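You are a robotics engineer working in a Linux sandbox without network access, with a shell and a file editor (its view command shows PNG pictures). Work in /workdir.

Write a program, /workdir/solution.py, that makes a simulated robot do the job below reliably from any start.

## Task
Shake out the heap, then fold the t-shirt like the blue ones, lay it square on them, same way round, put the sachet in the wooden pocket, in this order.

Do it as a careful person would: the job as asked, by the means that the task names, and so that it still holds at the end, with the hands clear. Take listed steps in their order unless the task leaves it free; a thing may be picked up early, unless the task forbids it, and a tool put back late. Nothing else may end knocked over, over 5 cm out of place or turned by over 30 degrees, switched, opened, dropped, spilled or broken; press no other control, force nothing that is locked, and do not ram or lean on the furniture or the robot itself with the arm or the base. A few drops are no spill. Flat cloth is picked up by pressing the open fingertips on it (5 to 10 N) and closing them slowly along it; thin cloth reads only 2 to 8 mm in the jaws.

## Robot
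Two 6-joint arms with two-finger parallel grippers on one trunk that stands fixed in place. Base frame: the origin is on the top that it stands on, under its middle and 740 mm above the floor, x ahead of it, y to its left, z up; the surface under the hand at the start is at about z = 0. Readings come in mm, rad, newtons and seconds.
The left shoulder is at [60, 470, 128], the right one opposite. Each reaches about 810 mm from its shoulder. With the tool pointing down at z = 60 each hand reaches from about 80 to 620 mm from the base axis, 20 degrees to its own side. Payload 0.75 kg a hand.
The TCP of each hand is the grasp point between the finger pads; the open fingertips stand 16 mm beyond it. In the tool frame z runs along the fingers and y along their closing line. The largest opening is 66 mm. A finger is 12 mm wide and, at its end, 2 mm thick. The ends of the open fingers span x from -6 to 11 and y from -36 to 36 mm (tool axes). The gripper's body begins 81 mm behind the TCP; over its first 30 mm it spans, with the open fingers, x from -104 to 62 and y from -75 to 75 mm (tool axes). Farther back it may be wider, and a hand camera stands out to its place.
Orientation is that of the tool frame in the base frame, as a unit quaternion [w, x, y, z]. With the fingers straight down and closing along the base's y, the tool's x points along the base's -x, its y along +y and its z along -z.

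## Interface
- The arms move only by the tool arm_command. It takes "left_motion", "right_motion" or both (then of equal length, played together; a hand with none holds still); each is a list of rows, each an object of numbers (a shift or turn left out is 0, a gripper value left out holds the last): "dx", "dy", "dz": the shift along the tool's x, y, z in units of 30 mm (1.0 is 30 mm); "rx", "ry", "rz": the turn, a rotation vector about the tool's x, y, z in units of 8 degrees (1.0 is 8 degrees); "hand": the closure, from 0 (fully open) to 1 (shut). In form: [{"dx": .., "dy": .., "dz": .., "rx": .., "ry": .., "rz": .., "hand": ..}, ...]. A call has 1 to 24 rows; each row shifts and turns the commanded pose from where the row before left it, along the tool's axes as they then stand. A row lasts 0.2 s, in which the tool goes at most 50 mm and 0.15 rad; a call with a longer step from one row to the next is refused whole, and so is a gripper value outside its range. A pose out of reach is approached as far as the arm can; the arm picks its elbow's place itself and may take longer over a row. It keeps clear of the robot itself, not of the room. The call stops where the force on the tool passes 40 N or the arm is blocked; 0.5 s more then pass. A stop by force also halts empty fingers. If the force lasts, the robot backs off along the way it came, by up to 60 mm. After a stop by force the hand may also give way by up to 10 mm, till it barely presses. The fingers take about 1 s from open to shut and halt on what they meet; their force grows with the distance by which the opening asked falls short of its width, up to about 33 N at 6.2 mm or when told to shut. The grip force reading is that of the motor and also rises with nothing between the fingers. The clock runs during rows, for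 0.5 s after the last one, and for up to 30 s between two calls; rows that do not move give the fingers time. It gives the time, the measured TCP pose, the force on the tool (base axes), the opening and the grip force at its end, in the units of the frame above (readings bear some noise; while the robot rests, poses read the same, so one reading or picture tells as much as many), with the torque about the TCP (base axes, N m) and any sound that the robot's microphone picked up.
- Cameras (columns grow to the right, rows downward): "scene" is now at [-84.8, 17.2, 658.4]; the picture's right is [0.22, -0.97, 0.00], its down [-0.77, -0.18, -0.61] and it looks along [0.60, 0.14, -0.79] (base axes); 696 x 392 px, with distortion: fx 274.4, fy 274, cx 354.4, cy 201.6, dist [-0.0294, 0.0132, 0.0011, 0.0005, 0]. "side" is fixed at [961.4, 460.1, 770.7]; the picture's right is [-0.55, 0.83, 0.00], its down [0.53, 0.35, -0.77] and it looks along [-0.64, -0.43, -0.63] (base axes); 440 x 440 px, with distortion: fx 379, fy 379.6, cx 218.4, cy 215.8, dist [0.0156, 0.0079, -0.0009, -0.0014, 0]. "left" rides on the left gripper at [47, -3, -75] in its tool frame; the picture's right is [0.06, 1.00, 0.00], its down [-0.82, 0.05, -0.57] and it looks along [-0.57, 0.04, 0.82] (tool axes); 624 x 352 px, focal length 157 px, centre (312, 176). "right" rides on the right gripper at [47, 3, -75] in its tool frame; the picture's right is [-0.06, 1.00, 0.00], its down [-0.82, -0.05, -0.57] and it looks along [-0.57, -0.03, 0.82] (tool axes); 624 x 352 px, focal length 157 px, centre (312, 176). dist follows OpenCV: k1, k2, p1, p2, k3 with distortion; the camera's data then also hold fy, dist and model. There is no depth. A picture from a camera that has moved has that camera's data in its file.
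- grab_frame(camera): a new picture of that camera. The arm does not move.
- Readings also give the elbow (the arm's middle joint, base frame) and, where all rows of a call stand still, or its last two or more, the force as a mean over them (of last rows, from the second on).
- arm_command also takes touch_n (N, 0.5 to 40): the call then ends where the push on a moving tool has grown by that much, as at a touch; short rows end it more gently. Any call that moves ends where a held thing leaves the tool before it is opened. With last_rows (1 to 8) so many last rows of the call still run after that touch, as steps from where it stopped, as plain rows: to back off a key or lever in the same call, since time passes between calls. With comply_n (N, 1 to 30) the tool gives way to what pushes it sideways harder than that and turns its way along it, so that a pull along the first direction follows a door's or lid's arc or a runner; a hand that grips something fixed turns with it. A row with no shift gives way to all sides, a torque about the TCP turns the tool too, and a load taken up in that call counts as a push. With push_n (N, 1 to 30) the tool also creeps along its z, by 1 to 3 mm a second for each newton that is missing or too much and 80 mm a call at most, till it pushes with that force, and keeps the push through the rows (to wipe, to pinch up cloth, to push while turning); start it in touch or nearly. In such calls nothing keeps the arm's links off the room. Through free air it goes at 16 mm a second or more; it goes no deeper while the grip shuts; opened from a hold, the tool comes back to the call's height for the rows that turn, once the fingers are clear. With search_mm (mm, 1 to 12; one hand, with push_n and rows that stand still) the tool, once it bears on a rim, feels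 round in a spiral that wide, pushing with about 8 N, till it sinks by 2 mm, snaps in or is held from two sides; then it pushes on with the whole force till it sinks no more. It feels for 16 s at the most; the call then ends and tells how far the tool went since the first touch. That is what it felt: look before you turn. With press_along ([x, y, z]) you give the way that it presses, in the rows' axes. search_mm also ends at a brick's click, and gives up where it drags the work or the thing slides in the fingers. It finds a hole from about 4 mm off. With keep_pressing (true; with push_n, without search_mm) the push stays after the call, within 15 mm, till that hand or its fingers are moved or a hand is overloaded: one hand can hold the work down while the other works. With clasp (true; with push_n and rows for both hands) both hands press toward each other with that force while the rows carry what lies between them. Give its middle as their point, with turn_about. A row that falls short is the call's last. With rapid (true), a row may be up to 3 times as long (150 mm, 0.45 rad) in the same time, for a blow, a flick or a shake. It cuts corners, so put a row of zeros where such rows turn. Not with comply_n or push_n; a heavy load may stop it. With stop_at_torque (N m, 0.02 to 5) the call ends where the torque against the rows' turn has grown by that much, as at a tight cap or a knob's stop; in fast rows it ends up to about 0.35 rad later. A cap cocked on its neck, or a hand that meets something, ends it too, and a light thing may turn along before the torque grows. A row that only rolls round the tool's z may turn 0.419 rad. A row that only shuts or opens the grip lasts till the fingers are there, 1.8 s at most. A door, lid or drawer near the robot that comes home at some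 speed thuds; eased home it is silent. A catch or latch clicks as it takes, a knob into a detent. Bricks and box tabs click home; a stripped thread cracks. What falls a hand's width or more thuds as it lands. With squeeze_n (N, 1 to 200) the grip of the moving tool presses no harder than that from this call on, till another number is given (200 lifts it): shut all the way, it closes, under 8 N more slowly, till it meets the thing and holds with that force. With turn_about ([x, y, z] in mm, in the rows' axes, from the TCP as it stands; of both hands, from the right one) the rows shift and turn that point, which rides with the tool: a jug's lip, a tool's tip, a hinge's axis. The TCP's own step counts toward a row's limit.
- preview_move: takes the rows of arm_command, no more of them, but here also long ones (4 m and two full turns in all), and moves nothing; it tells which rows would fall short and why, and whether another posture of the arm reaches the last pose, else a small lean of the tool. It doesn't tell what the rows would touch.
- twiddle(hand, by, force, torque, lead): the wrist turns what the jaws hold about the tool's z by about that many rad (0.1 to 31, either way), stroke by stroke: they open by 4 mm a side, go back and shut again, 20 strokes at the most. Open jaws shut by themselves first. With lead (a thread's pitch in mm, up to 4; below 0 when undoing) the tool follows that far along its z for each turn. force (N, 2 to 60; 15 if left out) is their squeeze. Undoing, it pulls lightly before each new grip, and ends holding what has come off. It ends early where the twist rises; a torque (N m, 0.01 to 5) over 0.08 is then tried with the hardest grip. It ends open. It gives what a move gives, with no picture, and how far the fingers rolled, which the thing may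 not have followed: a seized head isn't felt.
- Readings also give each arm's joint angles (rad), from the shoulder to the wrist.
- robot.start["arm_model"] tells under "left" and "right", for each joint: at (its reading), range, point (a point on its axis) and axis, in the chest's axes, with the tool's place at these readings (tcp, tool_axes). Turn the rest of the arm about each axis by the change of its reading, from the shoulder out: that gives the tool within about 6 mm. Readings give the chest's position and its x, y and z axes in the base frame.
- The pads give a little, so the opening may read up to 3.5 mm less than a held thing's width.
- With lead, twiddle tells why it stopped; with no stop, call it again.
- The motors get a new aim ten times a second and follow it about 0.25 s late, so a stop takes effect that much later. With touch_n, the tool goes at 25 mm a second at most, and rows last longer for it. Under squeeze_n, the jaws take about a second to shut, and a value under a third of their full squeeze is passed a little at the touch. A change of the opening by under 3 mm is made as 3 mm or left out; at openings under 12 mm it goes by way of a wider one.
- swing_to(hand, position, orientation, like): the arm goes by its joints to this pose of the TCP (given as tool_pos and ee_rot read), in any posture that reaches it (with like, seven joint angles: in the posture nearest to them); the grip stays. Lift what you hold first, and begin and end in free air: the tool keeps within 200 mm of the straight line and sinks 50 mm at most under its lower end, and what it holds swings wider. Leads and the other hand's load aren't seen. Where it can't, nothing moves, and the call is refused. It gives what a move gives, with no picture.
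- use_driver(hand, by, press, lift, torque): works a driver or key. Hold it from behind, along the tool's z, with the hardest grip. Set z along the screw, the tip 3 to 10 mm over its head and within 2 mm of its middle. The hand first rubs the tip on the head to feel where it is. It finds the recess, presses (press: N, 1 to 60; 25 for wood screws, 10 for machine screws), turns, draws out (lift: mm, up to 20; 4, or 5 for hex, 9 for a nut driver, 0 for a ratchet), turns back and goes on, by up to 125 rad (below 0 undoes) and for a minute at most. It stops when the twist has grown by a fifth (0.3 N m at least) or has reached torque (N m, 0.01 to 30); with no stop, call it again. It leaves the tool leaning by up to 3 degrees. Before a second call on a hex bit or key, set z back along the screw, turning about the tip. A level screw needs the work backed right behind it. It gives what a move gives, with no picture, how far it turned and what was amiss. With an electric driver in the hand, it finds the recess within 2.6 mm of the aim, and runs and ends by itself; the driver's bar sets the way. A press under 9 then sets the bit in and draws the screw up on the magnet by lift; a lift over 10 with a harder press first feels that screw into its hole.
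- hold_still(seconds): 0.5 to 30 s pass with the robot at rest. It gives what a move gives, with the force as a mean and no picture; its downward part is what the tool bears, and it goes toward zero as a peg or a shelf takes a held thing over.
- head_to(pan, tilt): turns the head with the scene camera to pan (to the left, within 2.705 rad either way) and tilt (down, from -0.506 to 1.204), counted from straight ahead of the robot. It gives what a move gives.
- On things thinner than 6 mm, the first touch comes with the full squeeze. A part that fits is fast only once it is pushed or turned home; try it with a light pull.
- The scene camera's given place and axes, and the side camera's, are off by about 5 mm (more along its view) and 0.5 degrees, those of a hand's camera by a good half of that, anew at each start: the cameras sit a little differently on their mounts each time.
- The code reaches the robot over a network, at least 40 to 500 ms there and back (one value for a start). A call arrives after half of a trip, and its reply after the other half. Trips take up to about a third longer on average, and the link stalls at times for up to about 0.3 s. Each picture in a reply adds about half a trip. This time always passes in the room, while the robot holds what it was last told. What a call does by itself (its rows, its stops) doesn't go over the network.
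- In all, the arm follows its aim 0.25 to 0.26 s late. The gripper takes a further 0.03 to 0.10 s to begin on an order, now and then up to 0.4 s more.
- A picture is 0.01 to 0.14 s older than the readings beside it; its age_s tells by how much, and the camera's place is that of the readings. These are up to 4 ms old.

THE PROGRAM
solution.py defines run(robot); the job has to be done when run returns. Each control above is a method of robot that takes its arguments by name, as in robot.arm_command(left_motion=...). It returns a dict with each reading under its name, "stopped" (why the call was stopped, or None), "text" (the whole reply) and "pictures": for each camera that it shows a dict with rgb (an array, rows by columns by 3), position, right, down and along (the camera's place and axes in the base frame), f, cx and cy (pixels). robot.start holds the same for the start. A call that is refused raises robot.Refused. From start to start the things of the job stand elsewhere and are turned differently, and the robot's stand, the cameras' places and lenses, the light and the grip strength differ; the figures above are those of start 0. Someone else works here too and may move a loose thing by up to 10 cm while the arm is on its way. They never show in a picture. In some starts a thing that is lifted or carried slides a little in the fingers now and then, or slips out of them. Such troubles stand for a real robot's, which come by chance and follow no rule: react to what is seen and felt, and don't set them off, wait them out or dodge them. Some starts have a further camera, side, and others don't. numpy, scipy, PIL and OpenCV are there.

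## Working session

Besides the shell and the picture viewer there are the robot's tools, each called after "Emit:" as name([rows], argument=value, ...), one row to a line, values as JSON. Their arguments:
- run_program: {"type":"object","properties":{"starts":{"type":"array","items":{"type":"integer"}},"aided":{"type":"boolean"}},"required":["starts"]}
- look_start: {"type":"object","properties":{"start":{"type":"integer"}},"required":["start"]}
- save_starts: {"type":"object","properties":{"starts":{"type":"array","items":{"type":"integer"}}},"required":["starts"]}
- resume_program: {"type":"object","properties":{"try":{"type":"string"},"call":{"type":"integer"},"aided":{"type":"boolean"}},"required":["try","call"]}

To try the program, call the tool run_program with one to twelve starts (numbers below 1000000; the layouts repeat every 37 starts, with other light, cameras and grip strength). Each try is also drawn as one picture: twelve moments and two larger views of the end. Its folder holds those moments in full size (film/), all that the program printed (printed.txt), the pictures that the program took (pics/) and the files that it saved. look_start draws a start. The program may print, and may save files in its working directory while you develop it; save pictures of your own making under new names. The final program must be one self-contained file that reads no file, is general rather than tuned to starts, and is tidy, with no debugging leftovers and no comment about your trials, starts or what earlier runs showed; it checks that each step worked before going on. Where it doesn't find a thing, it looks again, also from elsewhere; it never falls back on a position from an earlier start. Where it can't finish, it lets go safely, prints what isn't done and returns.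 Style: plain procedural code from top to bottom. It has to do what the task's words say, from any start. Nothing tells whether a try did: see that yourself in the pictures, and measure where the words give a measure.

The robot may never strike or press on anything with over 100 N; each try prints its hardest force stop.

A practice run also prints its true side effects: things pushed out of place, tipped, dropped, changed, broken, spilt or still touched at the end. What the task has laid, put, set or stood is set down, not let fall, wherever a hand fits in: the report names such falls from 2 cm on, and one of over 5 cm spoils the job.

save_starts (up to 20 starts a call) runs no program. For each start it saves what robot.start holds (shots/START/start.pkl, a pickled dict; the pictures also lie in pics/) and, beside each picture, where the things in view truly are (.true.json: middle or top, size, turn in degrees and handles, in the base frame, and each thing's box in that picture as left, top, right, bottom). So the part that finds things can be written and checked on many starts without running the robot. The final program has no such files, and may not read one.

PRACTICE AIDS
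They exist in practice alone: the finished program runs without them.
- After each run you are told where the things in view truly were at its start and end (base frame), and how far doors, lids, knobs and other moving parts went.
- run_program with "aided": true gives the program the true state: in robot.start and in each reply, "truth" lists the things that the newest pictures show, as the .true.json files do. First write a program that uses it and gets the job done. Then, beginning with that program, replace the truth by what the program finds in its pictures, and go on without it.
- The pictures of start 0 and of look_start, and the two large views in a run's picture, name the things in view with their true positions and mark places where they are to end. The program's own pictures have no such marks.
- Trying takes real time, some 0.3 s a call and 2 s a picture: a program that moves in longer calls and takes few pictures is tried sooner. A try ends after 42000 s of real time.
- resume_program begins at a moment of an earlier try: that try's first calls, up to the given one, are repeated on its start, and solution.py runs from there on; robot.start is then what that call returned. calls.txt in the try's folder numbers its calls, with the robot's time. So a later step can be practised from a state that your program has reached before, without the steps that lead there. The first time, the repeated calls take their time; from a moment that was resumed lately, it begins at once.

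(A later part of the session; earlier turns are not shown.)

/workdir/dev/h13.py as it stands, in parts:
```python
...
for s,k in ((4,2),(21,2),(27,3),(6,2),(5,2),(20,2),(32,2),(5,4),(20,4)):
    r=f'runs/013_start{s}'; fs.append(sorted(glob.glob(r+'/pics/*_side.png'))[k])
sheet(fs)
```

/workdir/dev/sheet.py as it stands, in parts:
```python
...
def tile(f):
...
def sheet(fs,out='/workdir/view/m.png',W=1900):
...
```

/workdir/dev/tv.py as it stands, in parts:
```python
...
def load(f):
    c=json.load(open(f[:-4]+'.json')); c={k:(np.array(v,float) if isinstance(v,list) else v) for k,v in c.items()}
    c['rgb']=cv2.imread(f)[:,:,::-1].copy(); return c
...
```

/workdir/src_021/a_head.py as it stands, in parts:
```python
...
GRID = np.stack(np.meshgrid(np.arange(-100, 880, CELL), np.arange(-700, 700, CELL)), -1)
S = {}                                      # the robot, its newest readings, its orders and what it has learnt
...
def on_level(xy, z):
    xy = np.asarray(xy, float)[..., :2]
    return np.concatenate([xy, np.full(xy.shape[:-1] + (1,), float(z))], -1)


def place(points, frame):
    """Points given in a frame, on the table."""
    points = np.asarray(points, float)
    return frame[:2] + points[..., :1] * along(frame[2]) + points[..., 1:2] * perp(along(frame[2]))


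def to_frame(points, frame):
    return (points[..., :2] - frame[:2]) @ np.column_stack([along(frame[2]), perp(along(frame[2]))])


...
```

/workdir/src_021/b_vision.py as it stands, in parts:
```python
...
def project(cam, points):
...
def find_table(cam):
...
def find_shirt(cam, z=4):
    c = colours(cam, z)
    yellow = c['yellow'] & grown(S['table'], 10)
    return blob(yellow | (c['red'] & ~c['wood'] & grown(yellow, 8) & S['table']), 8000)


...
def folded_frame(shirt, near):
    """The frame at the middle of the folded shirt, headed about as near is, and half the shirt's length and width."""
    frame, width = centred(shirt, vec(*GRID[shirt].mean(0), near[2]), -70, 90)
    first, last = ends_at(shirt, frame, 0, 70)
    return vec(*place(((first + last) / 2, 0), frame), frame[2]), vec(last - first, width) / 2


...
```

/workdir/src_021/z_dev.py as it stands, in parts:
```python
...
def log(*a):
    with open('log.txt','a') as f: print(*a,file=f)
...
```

```bash
cd /workdir && for s in 1 3 4 5 6 9 13 15 17 24 29 31; do echo "#### $s"; grep -E 'layout|MISHAP|MISSED|AGAIN|STOPPED|on pile|off pile|half|packet|shake out|behind' runs/021_start$s/log.txt | cut -c1-190; done
```

```text
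#### 1
layout 1 {'PACKET_PITCH': 15.0, 'PACKET_GRIP': (34.0, 28.0, 66.0), 'LAY_PITCH': 20.0, 'LAY_HEIGHT': 23.0, 'STRETCH': 13.0, 'HANG_LEAN': 28.0}
== 3.7 shake out None hem 19.3 area 30024.0 print False
== 38.3 shake out spread hem 1.9 area 111264.0 print True
== 72.8 shake out hem hem 2.0 area 144784.0 print False
== 154.0 packet [217. 218.] [ 28. 260.]
   behind 5472.0 w [3.2, 5.3] T 7.6
   SCOOP AGAIN
   behind 4680.0 w [3.5, 5.3] T 3.4
   SCOOP AGAIN
   behind 4300.0 w [3.9, 7.4] T 8.2
   SCOOP AGAIN
   behind 1276.0 w [3.5, 5.8] T 3.4
   SCOOP AGAIN
   MISHAP RuntimeError: the fingers do not get all layers of the folded t-shirt
#### 3
layout 3 {'PACKET_PITCH': 15.0, 'PACKET_GRIP': (34.0, 28.0, 55.0), 'LAY_PITCH': 33.0, 'LAY_HEIGHT': 23.0, 'STRETCH': 13.0, 'HANG_LEAN': 5.0}
== 3.2 shake out None hem 9.1 area 31704.0 print False
== 29.0 shake out spread hem 1.8 area 105092.0 print False
== 53.6 shake out hem hem 2.9 area 143260.0 print False
== 127.5 packet [224. 223.] [ 42. 267.]
   behind 0.0 w [6.2, 3.9] T 2.2
   behind 0.0 w [6.0, 3.7] T -1.6
   half [113.  91.] grips {'left': array([-68.11755551,  65.09661743]), 'right': array([-66.54134104, -67.03853921])} span 79
   off pile [-2.8 33.5]
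   off pile [4.6 2.4]
== 182.7 on pile: near far left left right right [11. -2. -4.  1. 67. 12.]
#### 4
layout 4 {'PACKET_PITCH': 10.0, 'PACKET_GRIP': (34.0, 28.0, 66.0), 'LAY_PITCH': 33.0, 'LAY_HEIGHT': 23.0, 'STRETCH': 7.0, 'HANG_LEAN': 5.0}
== 3.0 shake out None hem 11.2 area 30472.0 print False
== 27.9 shake out spread hem 1.7 area 112940.0 print True
== 52.5 shake out hem hem 2.4 area 150624.0 print False
== 121.8 packet [220. 226.] [ 40. 273.]
   behind 312.0 w [3.4, 6.1] T 3.4
   behind 0.0 w [3.0, 5.3] T -0.6
   half [114.  97.] grips {'left': array([-75.69771213,  71.29254281]), 'right': array([-75.30636668, -66.58794947])} span 72
   STOPPED 156.8 None ['left hand out of reach, approached as far as the arm can: row 5 (row 5: joint 6 at its end (1 is at the shoulder); short by 3.0 mm and 0.017 rad)']
   MISHAP RuntimeError: left hand out of reach, approached as far as the arm can: row 5 (row 5: joint 6 at its end (1 is at the shoulder); short by 3.0 mm and 0.017 rad)
== 180.9 shake out None hem 17.6 area 40332.0 print False
   STOPPED 202.6 None ["left hand out of reach, approached as far as the arm can: row 1 (row 1: the arm can't take that pose from this posture; short by 0.0 mm and 0.07 rad)", "right hand ou
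== 204.7 shake out spread hem 7.3 area 71188.0 print False
   STOPPED 227.3 None ["left hand out of reach, approached as far as the arm can: row 1 (row 1: the arm can't take that pose from this posture; short by 0.0 mm and 0.052 rad)"]
== 230.3 shake out hem hem 4.6 area 105804.0 print True
   STOPPED 235.5 None ['left hand out of reach, approached as far as the arm can: row 3 (row 3: joint 2 at its end (1 is at the shoulder); short by 4.0 mm and 0.122 rad)']
   MISHAP RuntimeError: left hand out of reach, approached as far as the arm can: row 3 (row 3: joint 2 at its end (1 is at the shoulder); short by 4.0 mm and 0.122 rad)
== 238.9 shake out hem hem 4.7 area 105804.0 print True
   STOPPED 244.2 None ['left hand out of reach, approached as far as the arm can: row 2 (row 2: joint 2 at its end (1 is at the shoulder); short by 2.0 mm and 0.07 rad)']
   MISHAP RuntimeError: left hand out of reach, approached as far as the arm can: row 2 (row 2: joint 2 at its end (1 is at the shoulder); short by 2.0 mm and 0.07 rad)
== 248.4 shake out hem hem 4.7 area 105948.0 print True
   STOPPED 253.6 None ['left hand out of reach, approached as far as the arm can: row 2 (row 2: joint 2 at its end (1 is at the shoulder); short by 1.0 mm and 0.07 rad)']
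   MISHAP RuntimeError: left hand out of reach, approached as far as the arm can: row 2 (row 2: joint 2 at its end (1 is at the shoulder); short by 1.0 mm and 0.07 rad)
== 257.8 shake out hem hem 4.8 area 105920.0 print True
   STOPPED 262.9 None ['left hand out of reach, approached as far as the arm can: row 2 (row 2: joint 2 at its end (1 is at the shoulder); short by 2.0 mm and 0.07 rad)']
   MISHAP RuntimeError: left hand out of reach, approached as far as the arm can: row 2 (row 2: joint 2 at its end (1 is at the shoulder); short by 2.0 mm and 0.07 rad)
== 266.5 shake out hem hem 4.8 area 105932.0 print True
   STOPPED 271.8 None ['left hand out of reach, approached as far as the arm can: row 2 (row 2: joint 2 at its end (1 is at the shoulder); short by 2.0 mm and 0.07 rad)']
   MISHAP RuntimeError: left hand out of reach, approached as far as the arm can: row 2 (row 2: joint 2 at its end (1 is at the shoulder); short by 2.0 mm and 0.07 rad)
    half = pinch_hem(shirt, hem, first)
#### 5
layout 5 {'PACKET_PITCH': 15.0, 'PACKET_GRIP': (34.0, 28.0, 66.0), 'LAY_PITCH': 33.0, 'LAY_HEIGHT': 16.0, 'STRETCH': 7.0, 'HANG_LEAN': 5.0}
== 3.1 shake out None hem 9.7 area 31520.0 print False
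== 28.9 shake out spread hem 1.5 area 108800.0 print True
== 59.6 shake out hem hem 1.9 area 148108.0 print False
== 127.7 packet [216. 223.] [ 45. 271.]
   behind 0.0 w [4.8, 5.3] T 1.3
   behind 0.0 w [4.7, 5.2] T -2.9
   half [115.  98.] grips {'left': array([-75.69647926,  66.72503628]), 'right': array([-66.21891833, -73.06509788])} span 67
   off pile [-32.  11.]
   off pile [-1.8 -2.4]
== 187.8 on pile: near far left left right right [-26.  20.  -3.   8.  21.   8.]
#### 6
layout 6 {'PACKET_PITCH': 15.0, 'PACKET_GRIP': (34.0, 28.0, 66.0), 'LAY_PITCH': 20.0, 'LAY_HEIGHT': 16.0, 'STRETCH': 7.0, 'HANG_LEAN': 28.0}
== 3.3 shake out None hem 18.4 area 30740.0 print False
== 29.9 shake out spread hem 1.4 area 113404.0 print True
== 57.0 shake out hem hem 4.1 area 145544.0 print False
== 132.2 packet [210. 228.] [ 48. 278.]
   behind 0.0 w [4.5, 5.4] T 6.4
   behind 0.0 w [4.5, 5.4] T -0.8
   half [115.  98.] grips {'left': array([-79.75850021,  63.67874058]), 'right': array([-64.03183724, -66.42955597])} span 78
   off pile [-32.   -7.3]
   off pile [-6.3  5.5]
== 198.7 on pile: near far left left right right [-17.  -6.  12.   2.  12.  34.]
#### 9
layout 9 {'PACKET_PITCH': 15.0, 'PACKET_GRIP': (34.0, 28.0, 55.0), 'LAY_PITCH': 20.0, 'LAY_HEIGHT': 16.0, 'STRETCH': 13.0, 'HANG_LEAN': 5.0}
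== 3.8 shake out None hem 9.1 area 32408.0 print False
== 39.2 shake out spread hem 1.3 area 106588.0 print True
== 66.8 shake out hem hem 2.5 area 152248.0 print False
== 148.8 packet [217. 218.] [ 48. 270.]
   behind 0.0 w [3.8, 6.1] T 6.1
   behind 0.0 w [3.8, 6.1] T 0.6
   half [111. 102.] grips {'left': array([-69.75288612,  73.52454607]), 'right': array([-75.9712577 , -62.64934716])} span 70
   off pile [-21.   14.9]
   off pile [-1.5 -3. ]
== 222.2 on pile: near far left left right right [-5. -7. -2. -7. 40. 28.]
#### 13
layout 13 {'PACKET_PITCH': 10.0, 'PACKET_GRIP': (34.0, 28.0, 55.0), 'LAY_PITCH': 20.0, 'LAY_HEIGHT': 23.0, 'STRETCH': 7.0, 'HANG_LEAN': 28.0}
== 3.6 shake out None hem inf area 30568.0 print False
== 32.7 shake out spread hem 1.7 area 107380.0 print True
== 59.5 shake out hem hem 2.5 area 139876.0 print False
== 134.4 packet [218. 220.] [ 42. 270.]
   behind 11876.0 w [5.2, 3.0] T 5.6
   SCOOP AGAIN
   behind 4936.0 w [4.0, 3.2] T 4.4
   SCOOP AGAIN
   behind 5248.0 w [4.2, 3.0] T 8.7
   SCOOP AGAIN
   behind 4448.0 w [3.5, 4.5] T 2.0
   SCOOP AGAIN
   MISHAP RuntimeError: the fingers do not get all layers of the folded t-shirt
== 268.6 shake out None hem 17.7 area 40524.0 print True
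#### 15
layout 15 {'PACKET_PITCH': 10.0, 'PACKET_GRIP': (34.0, 28.0, 55.0), 'LAY_PITCH': 33.0, 'LAY_HEIGHT': 16.0, 'STRETCH': 13.0, 'HANG_LEAN': 28.0}
== 3.1 shake out None hem 12.8 area 30340.0 print False
== 32.7 shake out spread hem 1.6 area 106112.0 print True
== 56.1 shake out hem hem 3.2 area 147580.0 print False
== 130.3 packet [210. 218.] [ 34. 259.]
   behind 0.0 w [4.2, 6.1] T 8.4
   behind 0.0 w [4.2, 5.1] T 4.0
   half [109.  99.] grips {'left': array([-81.66829093,  66.16740854]), 'right': array([-66.02094827, -68.11115776])} span 82
   STOPPED 164.3 None ['left hand out of reach, approached as far as the arm can: row 5 (row 5: joint 6 at its end (1 is at the shoulder); short by 20.0 mm and 0.122 rad)']
   MISHAP RuntimeError: left hand out of reach, approached as far as the arm can: row 5 (row 5: joint 6 at its end (1 is at the shoulder); short by 20.0 mm and 0.122 rad)
== 186.9 shake out None hem 22.1 area 43524.0 print True
== 209.0 shake out spread hem 11.3 area 35572.0 print True
== 234.4 shake out hem hem 7.0 area 62732.0 print False
== 262.4 shake out spread hem 6.9 area 82684.0 print False
   STOPPED 267.5 None ['left hand out of reach, approached as far as the arm can: row 2 (row 2: joint 2 at its end (1 is at the shoulder); short by 3.0 mm and 0.087 rad)']
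   MISHAP RuntimeError: left hand out of reach, approached as far as the arm can: row 2 (row 2: joint 2 at its end (1 is at the shoulder); short by 3.0 mm and 0.087 rad)
== 271.6 shake out spread hem 7.1 area 82608.0 print False
    half = pinch_hem(shirt, hem, first)
#### 17
layout 17 {'PACKET_PITCH': 10.0, 'PACKET_GRIP': (34.0, 28.0, 66.0), 'LAY_PITCH': 20.0, 'LAY_HEIGHT': 23.0, 'STRETCH': 13.0, 'HANG_LEAN': 5.0}
== 3.3 shake out None hem 13.1 area 29608.0 print False
   MISSED ['right']
== 41.1 shake out spread hem 1.9 area 107364.0 print True
   MISSED ['right']
== 81.0 shake out hem hem 3.2 area 137736.0 print False
== 163.8 packet [216. 222.] [ 26. 250.]
   behind 0.0 w [5.2, 4.1] T 3.9
   behind 0.0 w [5.2, 4.1] T -2.4
   half [114.  96.] grips {'left': array([-62.88828458,  71.67219642]), 'right': array([-69.07385714, -68.59847962])} span 74
   off pile [-24.2  11.1]
   off pile [-3.6  5.3]
== 237.8 on pile: near far left left right right [-22.  -4.  -0.   7.  29.  -0.]
#### 24
layout 24 {'PACKET_PITCH': 15.0, 'PACKET_GRIP': (34.0, 28.0, 55.0), 'LAY_PITCH': 33.0, 'LAY_HEIGHT': 23.0, 'STRETCH': 7.0, 'HANG_LEAN': 28.0}
== 3.1 shake out None hem 18.2 area 29652.0 print False
== 26.8 shake out spread hem 1.6 area 99204.0 print False
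== 52.4 shake out hem hem 3.8 area 140704.0 print False
== 123.7 packet [218. 222.] [ 38. 265.]
   MISSED ['left']
   behind 0.0 w [5.3, 4.0] T 4.8
   behind 0.0 w [5.0, 4.0] T -2.7
   half [114. 101.] grips {'left': array([-67.4647643 ,  61.79930835]), 'right': array([-67.18130172, -68.9038907 ])} span 71
   off pile [-15.3   5.7]
   off pile [3.1 0.1]
== 185.9 on pile: near far left left right right [-8. 10. -0. 11. 12.  9.]
#### 29
layout 29 {'PACKET_PITCH': 10.0, 'PACKET_GRIP': (34.0, 28.0, 66.0), 'LAY_PITCH': 33.0, 'LAY_HEIGHT': 16.0, 'STRETCH': 13.0, 'HANG_LEAN': 28.0}
== 3.6 shake out None hem 13.5 area 31368.0 print False
== 35.5 shake out spread hem 1.7 area 99832.0 print False
== 61.9 shake out hem hem 2.7 area 139964.0 print False
== 139.1 packet [227. 232.] [ 16. 257.]
   behind 2732.0 w [3.3, 5.6] T 6.7
   SCOOP AGAIN
   MISSED ['left']
   behind 3504.0 w [3.3, 5.0] T 4.8
   SCOOP AGAIN
   behind 4524.0 w [3.3, 4.0] T 9.6
   SCOOP AGAIN
   behind 3112.0 w [3.6, 3.3] T 5.6
   SCOOP AGAIN
   MISHAP RuntimeError: the fingers do not get all layers of the folded t-shirt
== 271.4 shake out None hem 11.0 area 52132.0 print True
#### 31
layout 31 {'PACKET_PITCH': 10.0, 'PACKET_GRIP': (34.0, 28.0, 55.0), 'LAY_PITCH': 20.0, 'LAY_HEIGHT': 16.0, 'STRETCH': 7.0, 'HANG_LEAN': 5.0}
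== 3.2 shake out None hem 13.3 area 32024.0 print False
== 27.3 shake out spread hem 1.6 area 111060.0 print False
== 51.5 shake out hem hem 2.1 area 152456.0 print False
   STOPPED 108.5 stopped in row 6 (left hand): the held thing left the tool; the commanded pose is now the measured one []
   MISHAP RuntimeError: stopped in row 6 (left hand): the held thing left the tool; the commanded pose is now the measured one
== 113.1 packet [420. 430.] [ 38. 480.]
   MISSED ['left']
== 139.0 packet [228. 212.] [ 24. 264.]
   behind 0.0 w [5.3, 5.3] T 3.8
   behind 0.0 w [5.0, 5.3] T -1.0
   half [117. 106.] grips {'left': array([-61.88833478,  85.62703033]), 'right': array([-68.37361424, -66.70829047])} span 76
   off pile [-34.8   3.6]
   off pile [-1.2  5.4]
== 194.8 on pile: near far left left right right [-10.  -4.  11.   3.  34.  18.]
```

```bash
cd /workdir && cat dev/lays.py dev/fin.py dev/packs.py dev/sheet.py; ls -la --time-style=full-iso runs/021_start*/film.png; tail -30 runs/021_start24/log.txt | cut -c1-400; ls runs/021_start24/pics
```

```text
"""lays.py runs..: scene top views before / after each lay in the shake out"""
import sys,re,glob; sys.path.insert(0,'/workdir/dev'); sys.path.insert(0,'/workdir')
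from tv import *
import solution as m
m.log=lambda *a:None
rows=[]
for r in sys.argv[1:]:
    fs=sorted(glob.glob(r+'/pics/*_scene.png'))[1:]; cams=[load(f) for f in fs]; m.S['table']=m.find_table(cams[0]); row=[]
    for f,c in zip(fs,cams):
        sh=m.find_shirt(c)
        if sh is None: continue
        a=sh.sum()*4
        if a<70000 and not row: continue
        if row and (a<80000 or (m.find_hem(sh)[0]>6)): break
        im=top(c,5,(60,660),(-370,270),600/300)[:,:,::-1].copy(); cv2.putText(im,r[5:8]+':'+r.split('start')[-1]+f' {a//1000}',(4,16),0,0.55,(0,0,255),2); row.append(im)
    rows+=row
n=6
while len(rows)%n: rows.append(rows[0]*0)
cv2.imwrite('/workdir/view/m.png',np.vstack([np.hstack(rows[i:i+n]) for i in range(0,len(rows),n)]))
"""fin.py runs.. : last scene picture about the pile, as top view on z=70, with side crop"""
import sys,glob,re; sys.path.insert(0,'/workdir/dev')
from tv import *
ims=[]
for r in sys.argv[1:]:
    f=sorted(glob.glob(r+'/pics/*_scene.png'))[-1]; c=load(f)
    t=json.load(open(f"/workdir/shots/{int(r.rstrip('/').split('start')[-1])%37}/pics/000_scene.true.json"))['things']
    p=[x for x in t if x['name']=='linen board'][0]['centre']
    im=top(c,65,(p[0]-140,p[0]+230),(p[1]-185,p[1]+185),370/400)[:400,:400,::-1].copy()
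    cv2.putText(im,r.split('/')[-1],(4,16),0,0.55,(0,0,255),2); ims.append(im)
while len(ims)%4: ims.append(ims[0]*0)
cv2.imwrite('/workdir/view/m.png',np.vstack([np.hstack(ims[i:i+4]) for i in range(0,len(ims),4)]))
"""packs.py runs..: the packet (first scene picture after the half fold, or K-th), top view and side crop"""
import sys,re,glob; sys.path.insert(0,'/workdir/dev'); sys.path.insert(0,'/workdir')
from tv import load
import numpy as np, cv2, os, solution as m
from sheet import tile
m.log=lambda *a:None
rows=[]
for r in sys.argv[1:]:
    L=open(r+'/log.txt').read(); g=re.findall(r'strip \[([^\]]*)\]',L)
    if not g: continue
    fr=np.array(g[-1].split(),float)
    fs=sorted(glob.glob(r+'/pics/*_scene.png'))[1:]; cams=[load(f) for f in fs]; m.S['table']=m.find_table(cams[0]); seen=False; got=[]
    for f,c in zip(fs,cams):
        sh=m.find_shirt(c)
        if sh is None: continue
        P=m.to_frame(m.GRID[sh],fr); ln=np.ptp(P[:,0]); w=np.ptp(P[:,1])
        if ln>390 and w<290: seen=True
        if seen and 170<ln<290 and w<260 and P[:,0].min()<90: got.append((f,c))
    if not got: continue
    f,c=got[int(os.environ.get('K',0))]
    uu,vv=np.meshgrid(np.arange(290,-10,-.65),np.arange(130,-130,-.65),indexing='ij')
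    im=cv2.remap(c['rgb'],m.project(c,m.on_level(m.place(np.stack([uu,vv],-1),fr),10)),None,cv2.INTER_CUBIC)[:,:,::-1].copy()
    for v in(-94,94): im[::4,int((130+v)/.65)]=(255,0,0)
    cv2.putText(im,r.split('start')[-1]+':'+os.path.basename(f)[:3],(4,16),0,0.55,(0,0,255),2); rows.append(im)
n=4
while len(rows)%n: rows.append(rows[0]*0)
cv2.imwrite('/workdir/view/m.png',np.vstack([np.hstack(rows[i:i+n]) for i in range(0,len(rows),n)]))
"""sheet.py run n1 n2 ... : pictures by number; scene as top view, side cropped on the yellow"""
import sys; sys.path.insert(0,'/workdir/dev')
from tv import *
H=int(os.environ.get('H',340)); b=list(map(float,os.environ.get('B','250,620,-220,150').split(',')))
def tile(f):
    c=load(f); im=c['rgb']
    if 'side' in f or ('scene' in f and os.environ.get('RAW')):
        h=cv2.cvtColor(im,cv2.COLOR_RGB2HSV); m=((h[...,0]>20)&(h[...,0]<36)&(h[...,1]>95)&(h[...,2]>50)).astype(np.uint8); m=cv2.morphologyEx(m,cv2.MORPH_OPEN,np.ones((5,5)))
        n,l,st,ce=cv2.connectedComponentsWithStats(m); k=1+st[1:,4].argmax() if n>1 else 0; x,y,w,hh=st[k,:4]; r=int(max(w,hh)*0.62+10); cx,cy=x+w//2,y+hh//2
        im=cv2.resize(np.pad(im,((r,r),(r,r),(0,0)))[cy:cy+2*r,cx:cx+2*r],(H,H),interpolation=cv2.INTER_CUBIC)
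    elif 'scene' in f: im=top(c,float(os.environ.get('Z',5)),(b[0],b[1]),(b[2],b[3]),(b[1]-b[0])/H)[:H]
    else: im=im[:264,90:534]; im=cv2.resize(im,(int(H*444/264),H),interpolation=cv2.INTER_CUBIC)
    im=im[:,:,::-1].copy(); cv2.putText(im,f.split('start')[-1].replace('/pics/',':')[:-4],(4,16),0,0.55,(0,0,255),2); return im
def sheet(fs,out='/workdir/view/m.png',W=1900):
    rows=[[]]
    for f in fs:
        if f is None:
            if rows[-1]: rows.append([])
            continue
        t=tile(f)
        if sum(x.shape[1] for x in rows[-1])+t.shape[1]>W: rows.append([])
        rows[-1].append(t)
    rows=[np.hstack(r) for r in rows if r]; w=max(r.shape[1] for r in rows)
    cv2.imwrite(out,np.vstack([np.pad(r,((0,0),(0,w-r.shape[1]),(0,0))) for r in rows]))
if __name__=='__main__':
    fs=[]
    for a in sys.argv[1:]:
        if a.startswith('runs'): run=a; fs.append(None)
        else: fs+=glob.glob(f'{run}/pics/{int(a):03d}_*.png')
    sheet(fs)
-rw-r--r-- 1 agent agent 1451358 1970-01-01 00:00:00.000000000 +0000 runs/021_start1/film.png
-rw-r--r-- 1 agent agent 1504057 1970-01-01 00:00:00.000000000 +0000 runs/021_start13/film.png
-rw-r--r-- 1 agent agent 1545213 1970-01-01 00:00:00.000000000 +0000 runs/021_start15/film.png
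-rw-r--r-- 1 agent agent 1489215 1970-01-01 00:00:00.000000000 +0000 runs/021_start17/film.png
-rw-r--r-- 1 agent agent 1497442 1970-01-01 00:00:00.000000000 +0000 runs/021_start24/film.png
-rw-r--r-- 1 agent agent 1469167 1970-01-01 00:00:00.000000000 +0000 runs/021_start29/film.png
-rw-r--r-- 1 agent agent 1455296 1970-01-01 00:00:00.000000000 +0000 runs/021_start3/film.png
-rw-r--r-- 1 agent agent 1437005 1970-01-01 00:00:00.000000000 +0000 runs/021_start31/film.png
-rw-r--r-- 1 agent agent 1429489 1970-01-01 00:00:00.000000000 +0000 runs/021_start4/film.png
-rw-r--r-- 1 agent agent 1500727 1970-01-01 00:00:00.000000000 +0000 runs/021_start5/film.png
-rw-r--r-- 1 agent agent 1481769 1970-01-01 00:00:00.000000000 +0000 runs/021_start6/film.png
-rw-r--r-- 1 agent agent 1546056 1970-01-01 00:00:00.000000000 +0000 runs/021_start9/film.png
    l tip=[311.6 255.1  74.1] err=[ 1.6 -0.8  6.4] F=[0.0, 0.7, 2.9] w=5.0 g=27.1
    r tip=[288.6 117.   74.2] err=[5.4 0.5 7.5] F=[0.0, 1.7, 3.5] w=4.0 g=27.1
   off pile [-15.3   5.7]
   lag {'left': array([-4.,  1.,  0.]), 'right': array([-2., -2.,  1.])} T -4.1
   hang pile [377.4 175.4  -9.8] goal [381.4 169.9  -9.8]
   lag {'left': array([-2.,  2.,  6.]), 'right': array([-1., -0.,  2.])} T -3.6
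      truth {'centre': [527.0, 143.0, 189.0], 'corners': [[493.0, 51.0, 165.0], [554.0, 41.0, 123.0], [586.0, 235.0, 131.0], [535.0, 245.0, 222.0]], 'top_z': 320.0, 'own_corners': [[493.0, 121.0, 255.0], [506.0, 173.0, 257.0], [535.0, 136.0, 140.0], [497.0, 72.0, 174.0]], 'lies_open': 0.13, 'neck': [493.0, 144.0, 298.0]}
   lag {'left': array([  3.,   2., -10.]), 'right': array([  4.,   1., -25.])} T 5.8
   lag {'left': array([ 1.,  2., -5.]), 'right': array([  5.,   1., -21.])} T 5.6
   lag {'left': array([1., 0., 6.]), 'right': array([ 4., -0.,  7.])} T 0.2
   lag {'left': array([ 1., -1.,  6.]), 'right': array([6., 0., 7.])} T 0.4
[set] t=181.4
    l tip=[326.  246.8  73.8] err=[ 0.8 -0.7  5.9] F=[0.7, 0.1, 3.3] w=4.7 g=26.8
    r tip=[303.9 108.6  74.1] err=[5.6 0.3 7.2] F=[0.8, 0.8, 2.7] w=3.7 g=26.6
   off pile [3.1 0.1]
== 185.9 on pile: near far left left right right [-8. 10. -0. 11. 12.  9.]
      truth {'centre': [387.0, 166.0, 64.0], 'corners': [[277.0, 92.0, 68.0], [458.0, 59.0, 75.0], [481.0, 256.0, 68.0], [288.0, 250.0, 72.0]], 'top_z': 91.0, 'own_corners': [[296.0, 152.0, 63.0], [312.0, 205.0, 57.0], [423.0, 147.0, 62.0], [380.0, 92.0, 58.0]], 'lies_open': 0.29, 'neck': [274.0, 179.0, 51.0]}
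       [{'centre': [381.0, -456.0, 11.0], 'yaw': 12.0, 'tilt': 0}, {'top': [192.0, 207.0, 8.0], 'yaw': 80.0}, {'centre': [366.0, 174.0, 39.0], 'yaw': 81.0, 'tilt': 0}, {'centre': [366.0, 186.0, 18.0], 'yaw': 79.0, 'tilt': 0}]
Traceback (most recent call last):
  File "solution.py", line 1519, in run
    try: _run(robot); log('end',S['reading']['time_s'])
         ~~~~^^^^^^^
  File "solution.py", line 1468, in run
    return_board()
    ~~~~~~~~~~~~^^
  File "solution.py", line 1530, in return_board
    if S.get("laid"): raise TimeUp
                      ^^^^^^^^^^^^
<run_path>.TimeUp

000_left.json
000_left.png
000_right.json
000_right.png
000_scene.json
000_scene.png
000_side.json
000_side.png
003_scene.json
003_scene.png
004_scene.json
004_scene.png
005_scene.json
005_scene.png
007_left.json
007_left.png
008_right.json
008_right.png
021_scene.json
021_scene.png
023_left.json
023_left.png
024_right.json
024_right.png
034_side.json
034_side.png
039_scene.json
039_scene.png
041_left.json
041_left.png
042_right.json
042_right.png
055_scene.json
055_scene.png
057_left.json
057_left.png
058_right.json
058_right.png
070_scene.json
070_scene.png
072_left.json
072_left.png
073_right.json
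073_right.png
081_scene.json
081_scene.png
082_side.json
082_side.png
084_side.json
084_side.png
087_scene.json
087_scene.png
088_scene.json
088_scene.png
089_scene.json
089_scene.png
091_left.json
091_left.png
096_scene.json
096_scene.png
098_scene.json
098_scene.png
100_scene.json
100_scene.png
101_scene.json
101_scene.png
102_scene.json
102_scene.png
104_left.json
104_left.png
105_right.json
105_right.png
112_left.json
112_left.png
117_side.json
117_side.png
120_left.json
120_left.png
121_right.json
121_right.png
122_scene.json
122_scene.png
123_side.json
123_side.png
125_scene.json
125_scene.png
126_side.json
126_side.png
128_side.json
128_side.png
129_scene.json
129_scene.png
134_side.json
134_side.png
135_scene.json
135_scene.png
138_side.json
138_side.png
139_scene.json
139_scene.png
144_side.json
144_side.png
145_scene.json
145_scene.png
147_scene.json
147_scene.png
148_side.json
148_side.png
```

```bash
cd /workdir && cat > dev/fin2.py <<'E'
"""fin2.py runs..: packet before the lift, final top view in the pile frame, and the last side crop"""
import sys,glob,re; sys.path.insert(0,'/workdir/dev'); sys.path.insert(0,'/workdir')
from tv import load
import numpy as np, cv2, os, solution as m
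import sheet
m.log=lambda *a:None
def view(c,fr,z,S=0.8,n=150):
    uu,vv=np.meshgrid(np.arange(n,-n,-S),np.arange(n,-n,-S),indexing='ij')
    im=cv2.remap(c['rgb'],m.project(c,m.on_level(m.place(np.stack([uu,vv],-1),fr),z)),None,cv2.INTER_CUBIC)[:,:,::-1].copy()
    for v in(-94,94): im[::5,int((n+v)/S)]=(255,0,0)
    for u in(-114,114): im[int((n+u)/S),::5]=(255,0,0)
    return im
rows=[]; sheet.H=375
for r in sys.argv[1:]:
    L=open(r+'/log.txt').read(); g=re.findall(r'hang pile \[([^\]]*)\]',L); s=re.findall(r'strip \[([^\]]*)\]',L)
    fr=np.array(s[0].split(),float); fs=sorted(glob.glob(r+'/pics/*_scene.png'))[1:]; cams=[load(f) for f in fs]; m.S['table']=m.find_table(cams[0]); seen=False; got=None
    for f,c in zip(fs,cams):
        sh=m.find_shirt(c)
        if sh is None: continue
        P=m.to_frame(m.GRID[sh],fr); ln=np.ptp(P[:,0]); w=np.ptp(P[:,1])
        if ln>390 and w<290: seen=True
        if seen and 170<ln<290 and w<260 and P[:,0].min()<90 and np.ptp(P[np.abs(P[:,1]+50)<9,0])>190 and 'truth' and got is None and abs(P[:,0].min()-30)<40 and sh.sum()*4>36000: got=view(c,m.folded_frame(sh,fr)[0],10)
    row=[got if got is not None else np.zeros((375,375,3),np.uint8)]
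    if 'on pile:' in L:
        row.append(view(cams[-1],np.array(g[-1].split(),float),64)); sd=sorted(glob.glob(r+'/pics/*_side.png'))
        row.append(sheet.tile(sd[-1]) if sd else row[0]*0)
    elif os.environ.get('ALL') is None: continue
    cv2.putText(row[0],r.split('start')[-1],(4,20),0,0.7,(0,0,255),2); rows+=row
n=int(os.environ.get('N',6))
while len(rows)%n: rows.append(rows[0]*0)
cv2.imwrite('/workdir/view/m.png',np.vstack([np.hstack(rows[i:i+n]) for i in range(0,len(rows),n)]))
E
python3 dev/fin2.py runs/021_start{3,5,6,9,17,24,31}
```

```text
(no output)
```

View /workdir/view/m.png

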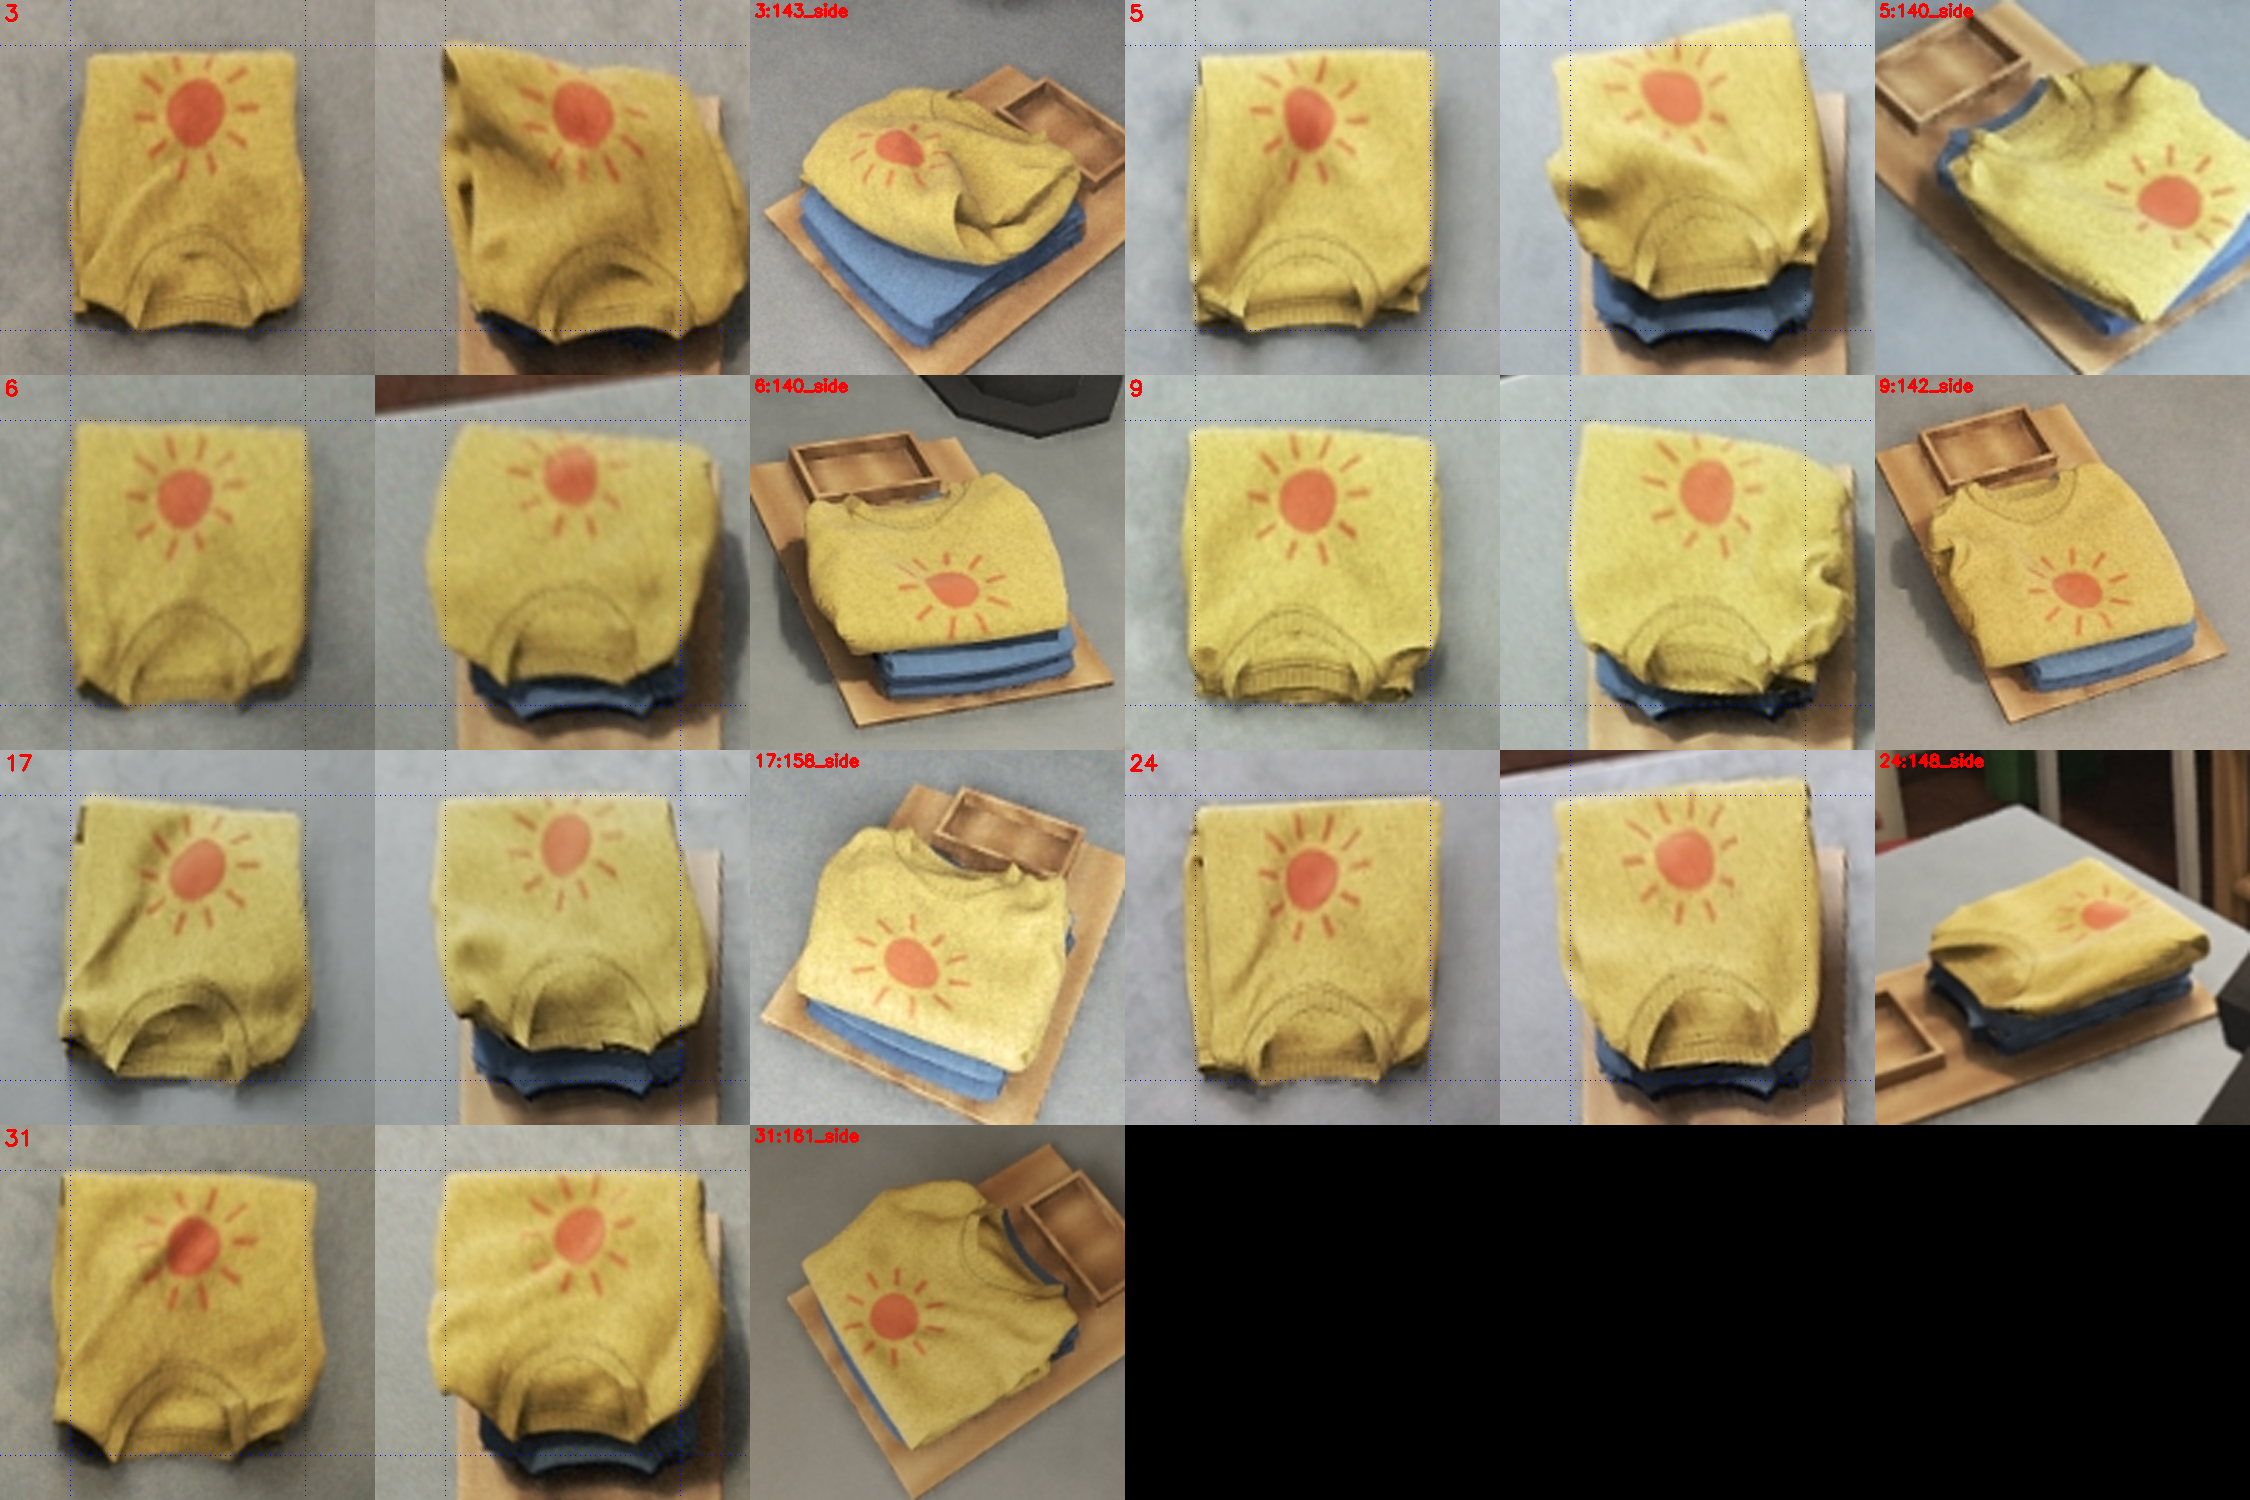

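```bash
cd /workdir && cat > dev/sq.py <<'E'
"""sq.py runs..: all side pictures after the board was brought"""
import sys,glob,os; sys.path.insert(0,'/workdir/dev')
import sheet
fs=[]
for r in sys.argv[1:]:
    fs+=[None]+sorted(glob.glob(r+'/pics/*_'+os.environ.get('C','side')+'.png'))[int(os.environ.get('F',4)):][:int(os.environ.get('N',8))]
sheet.sheet(fs,W=2300)
E
H=280 python3 dev/sq.py runs/021_start{3,5,6,9,17,24,31}
```

```text
(no output)
```

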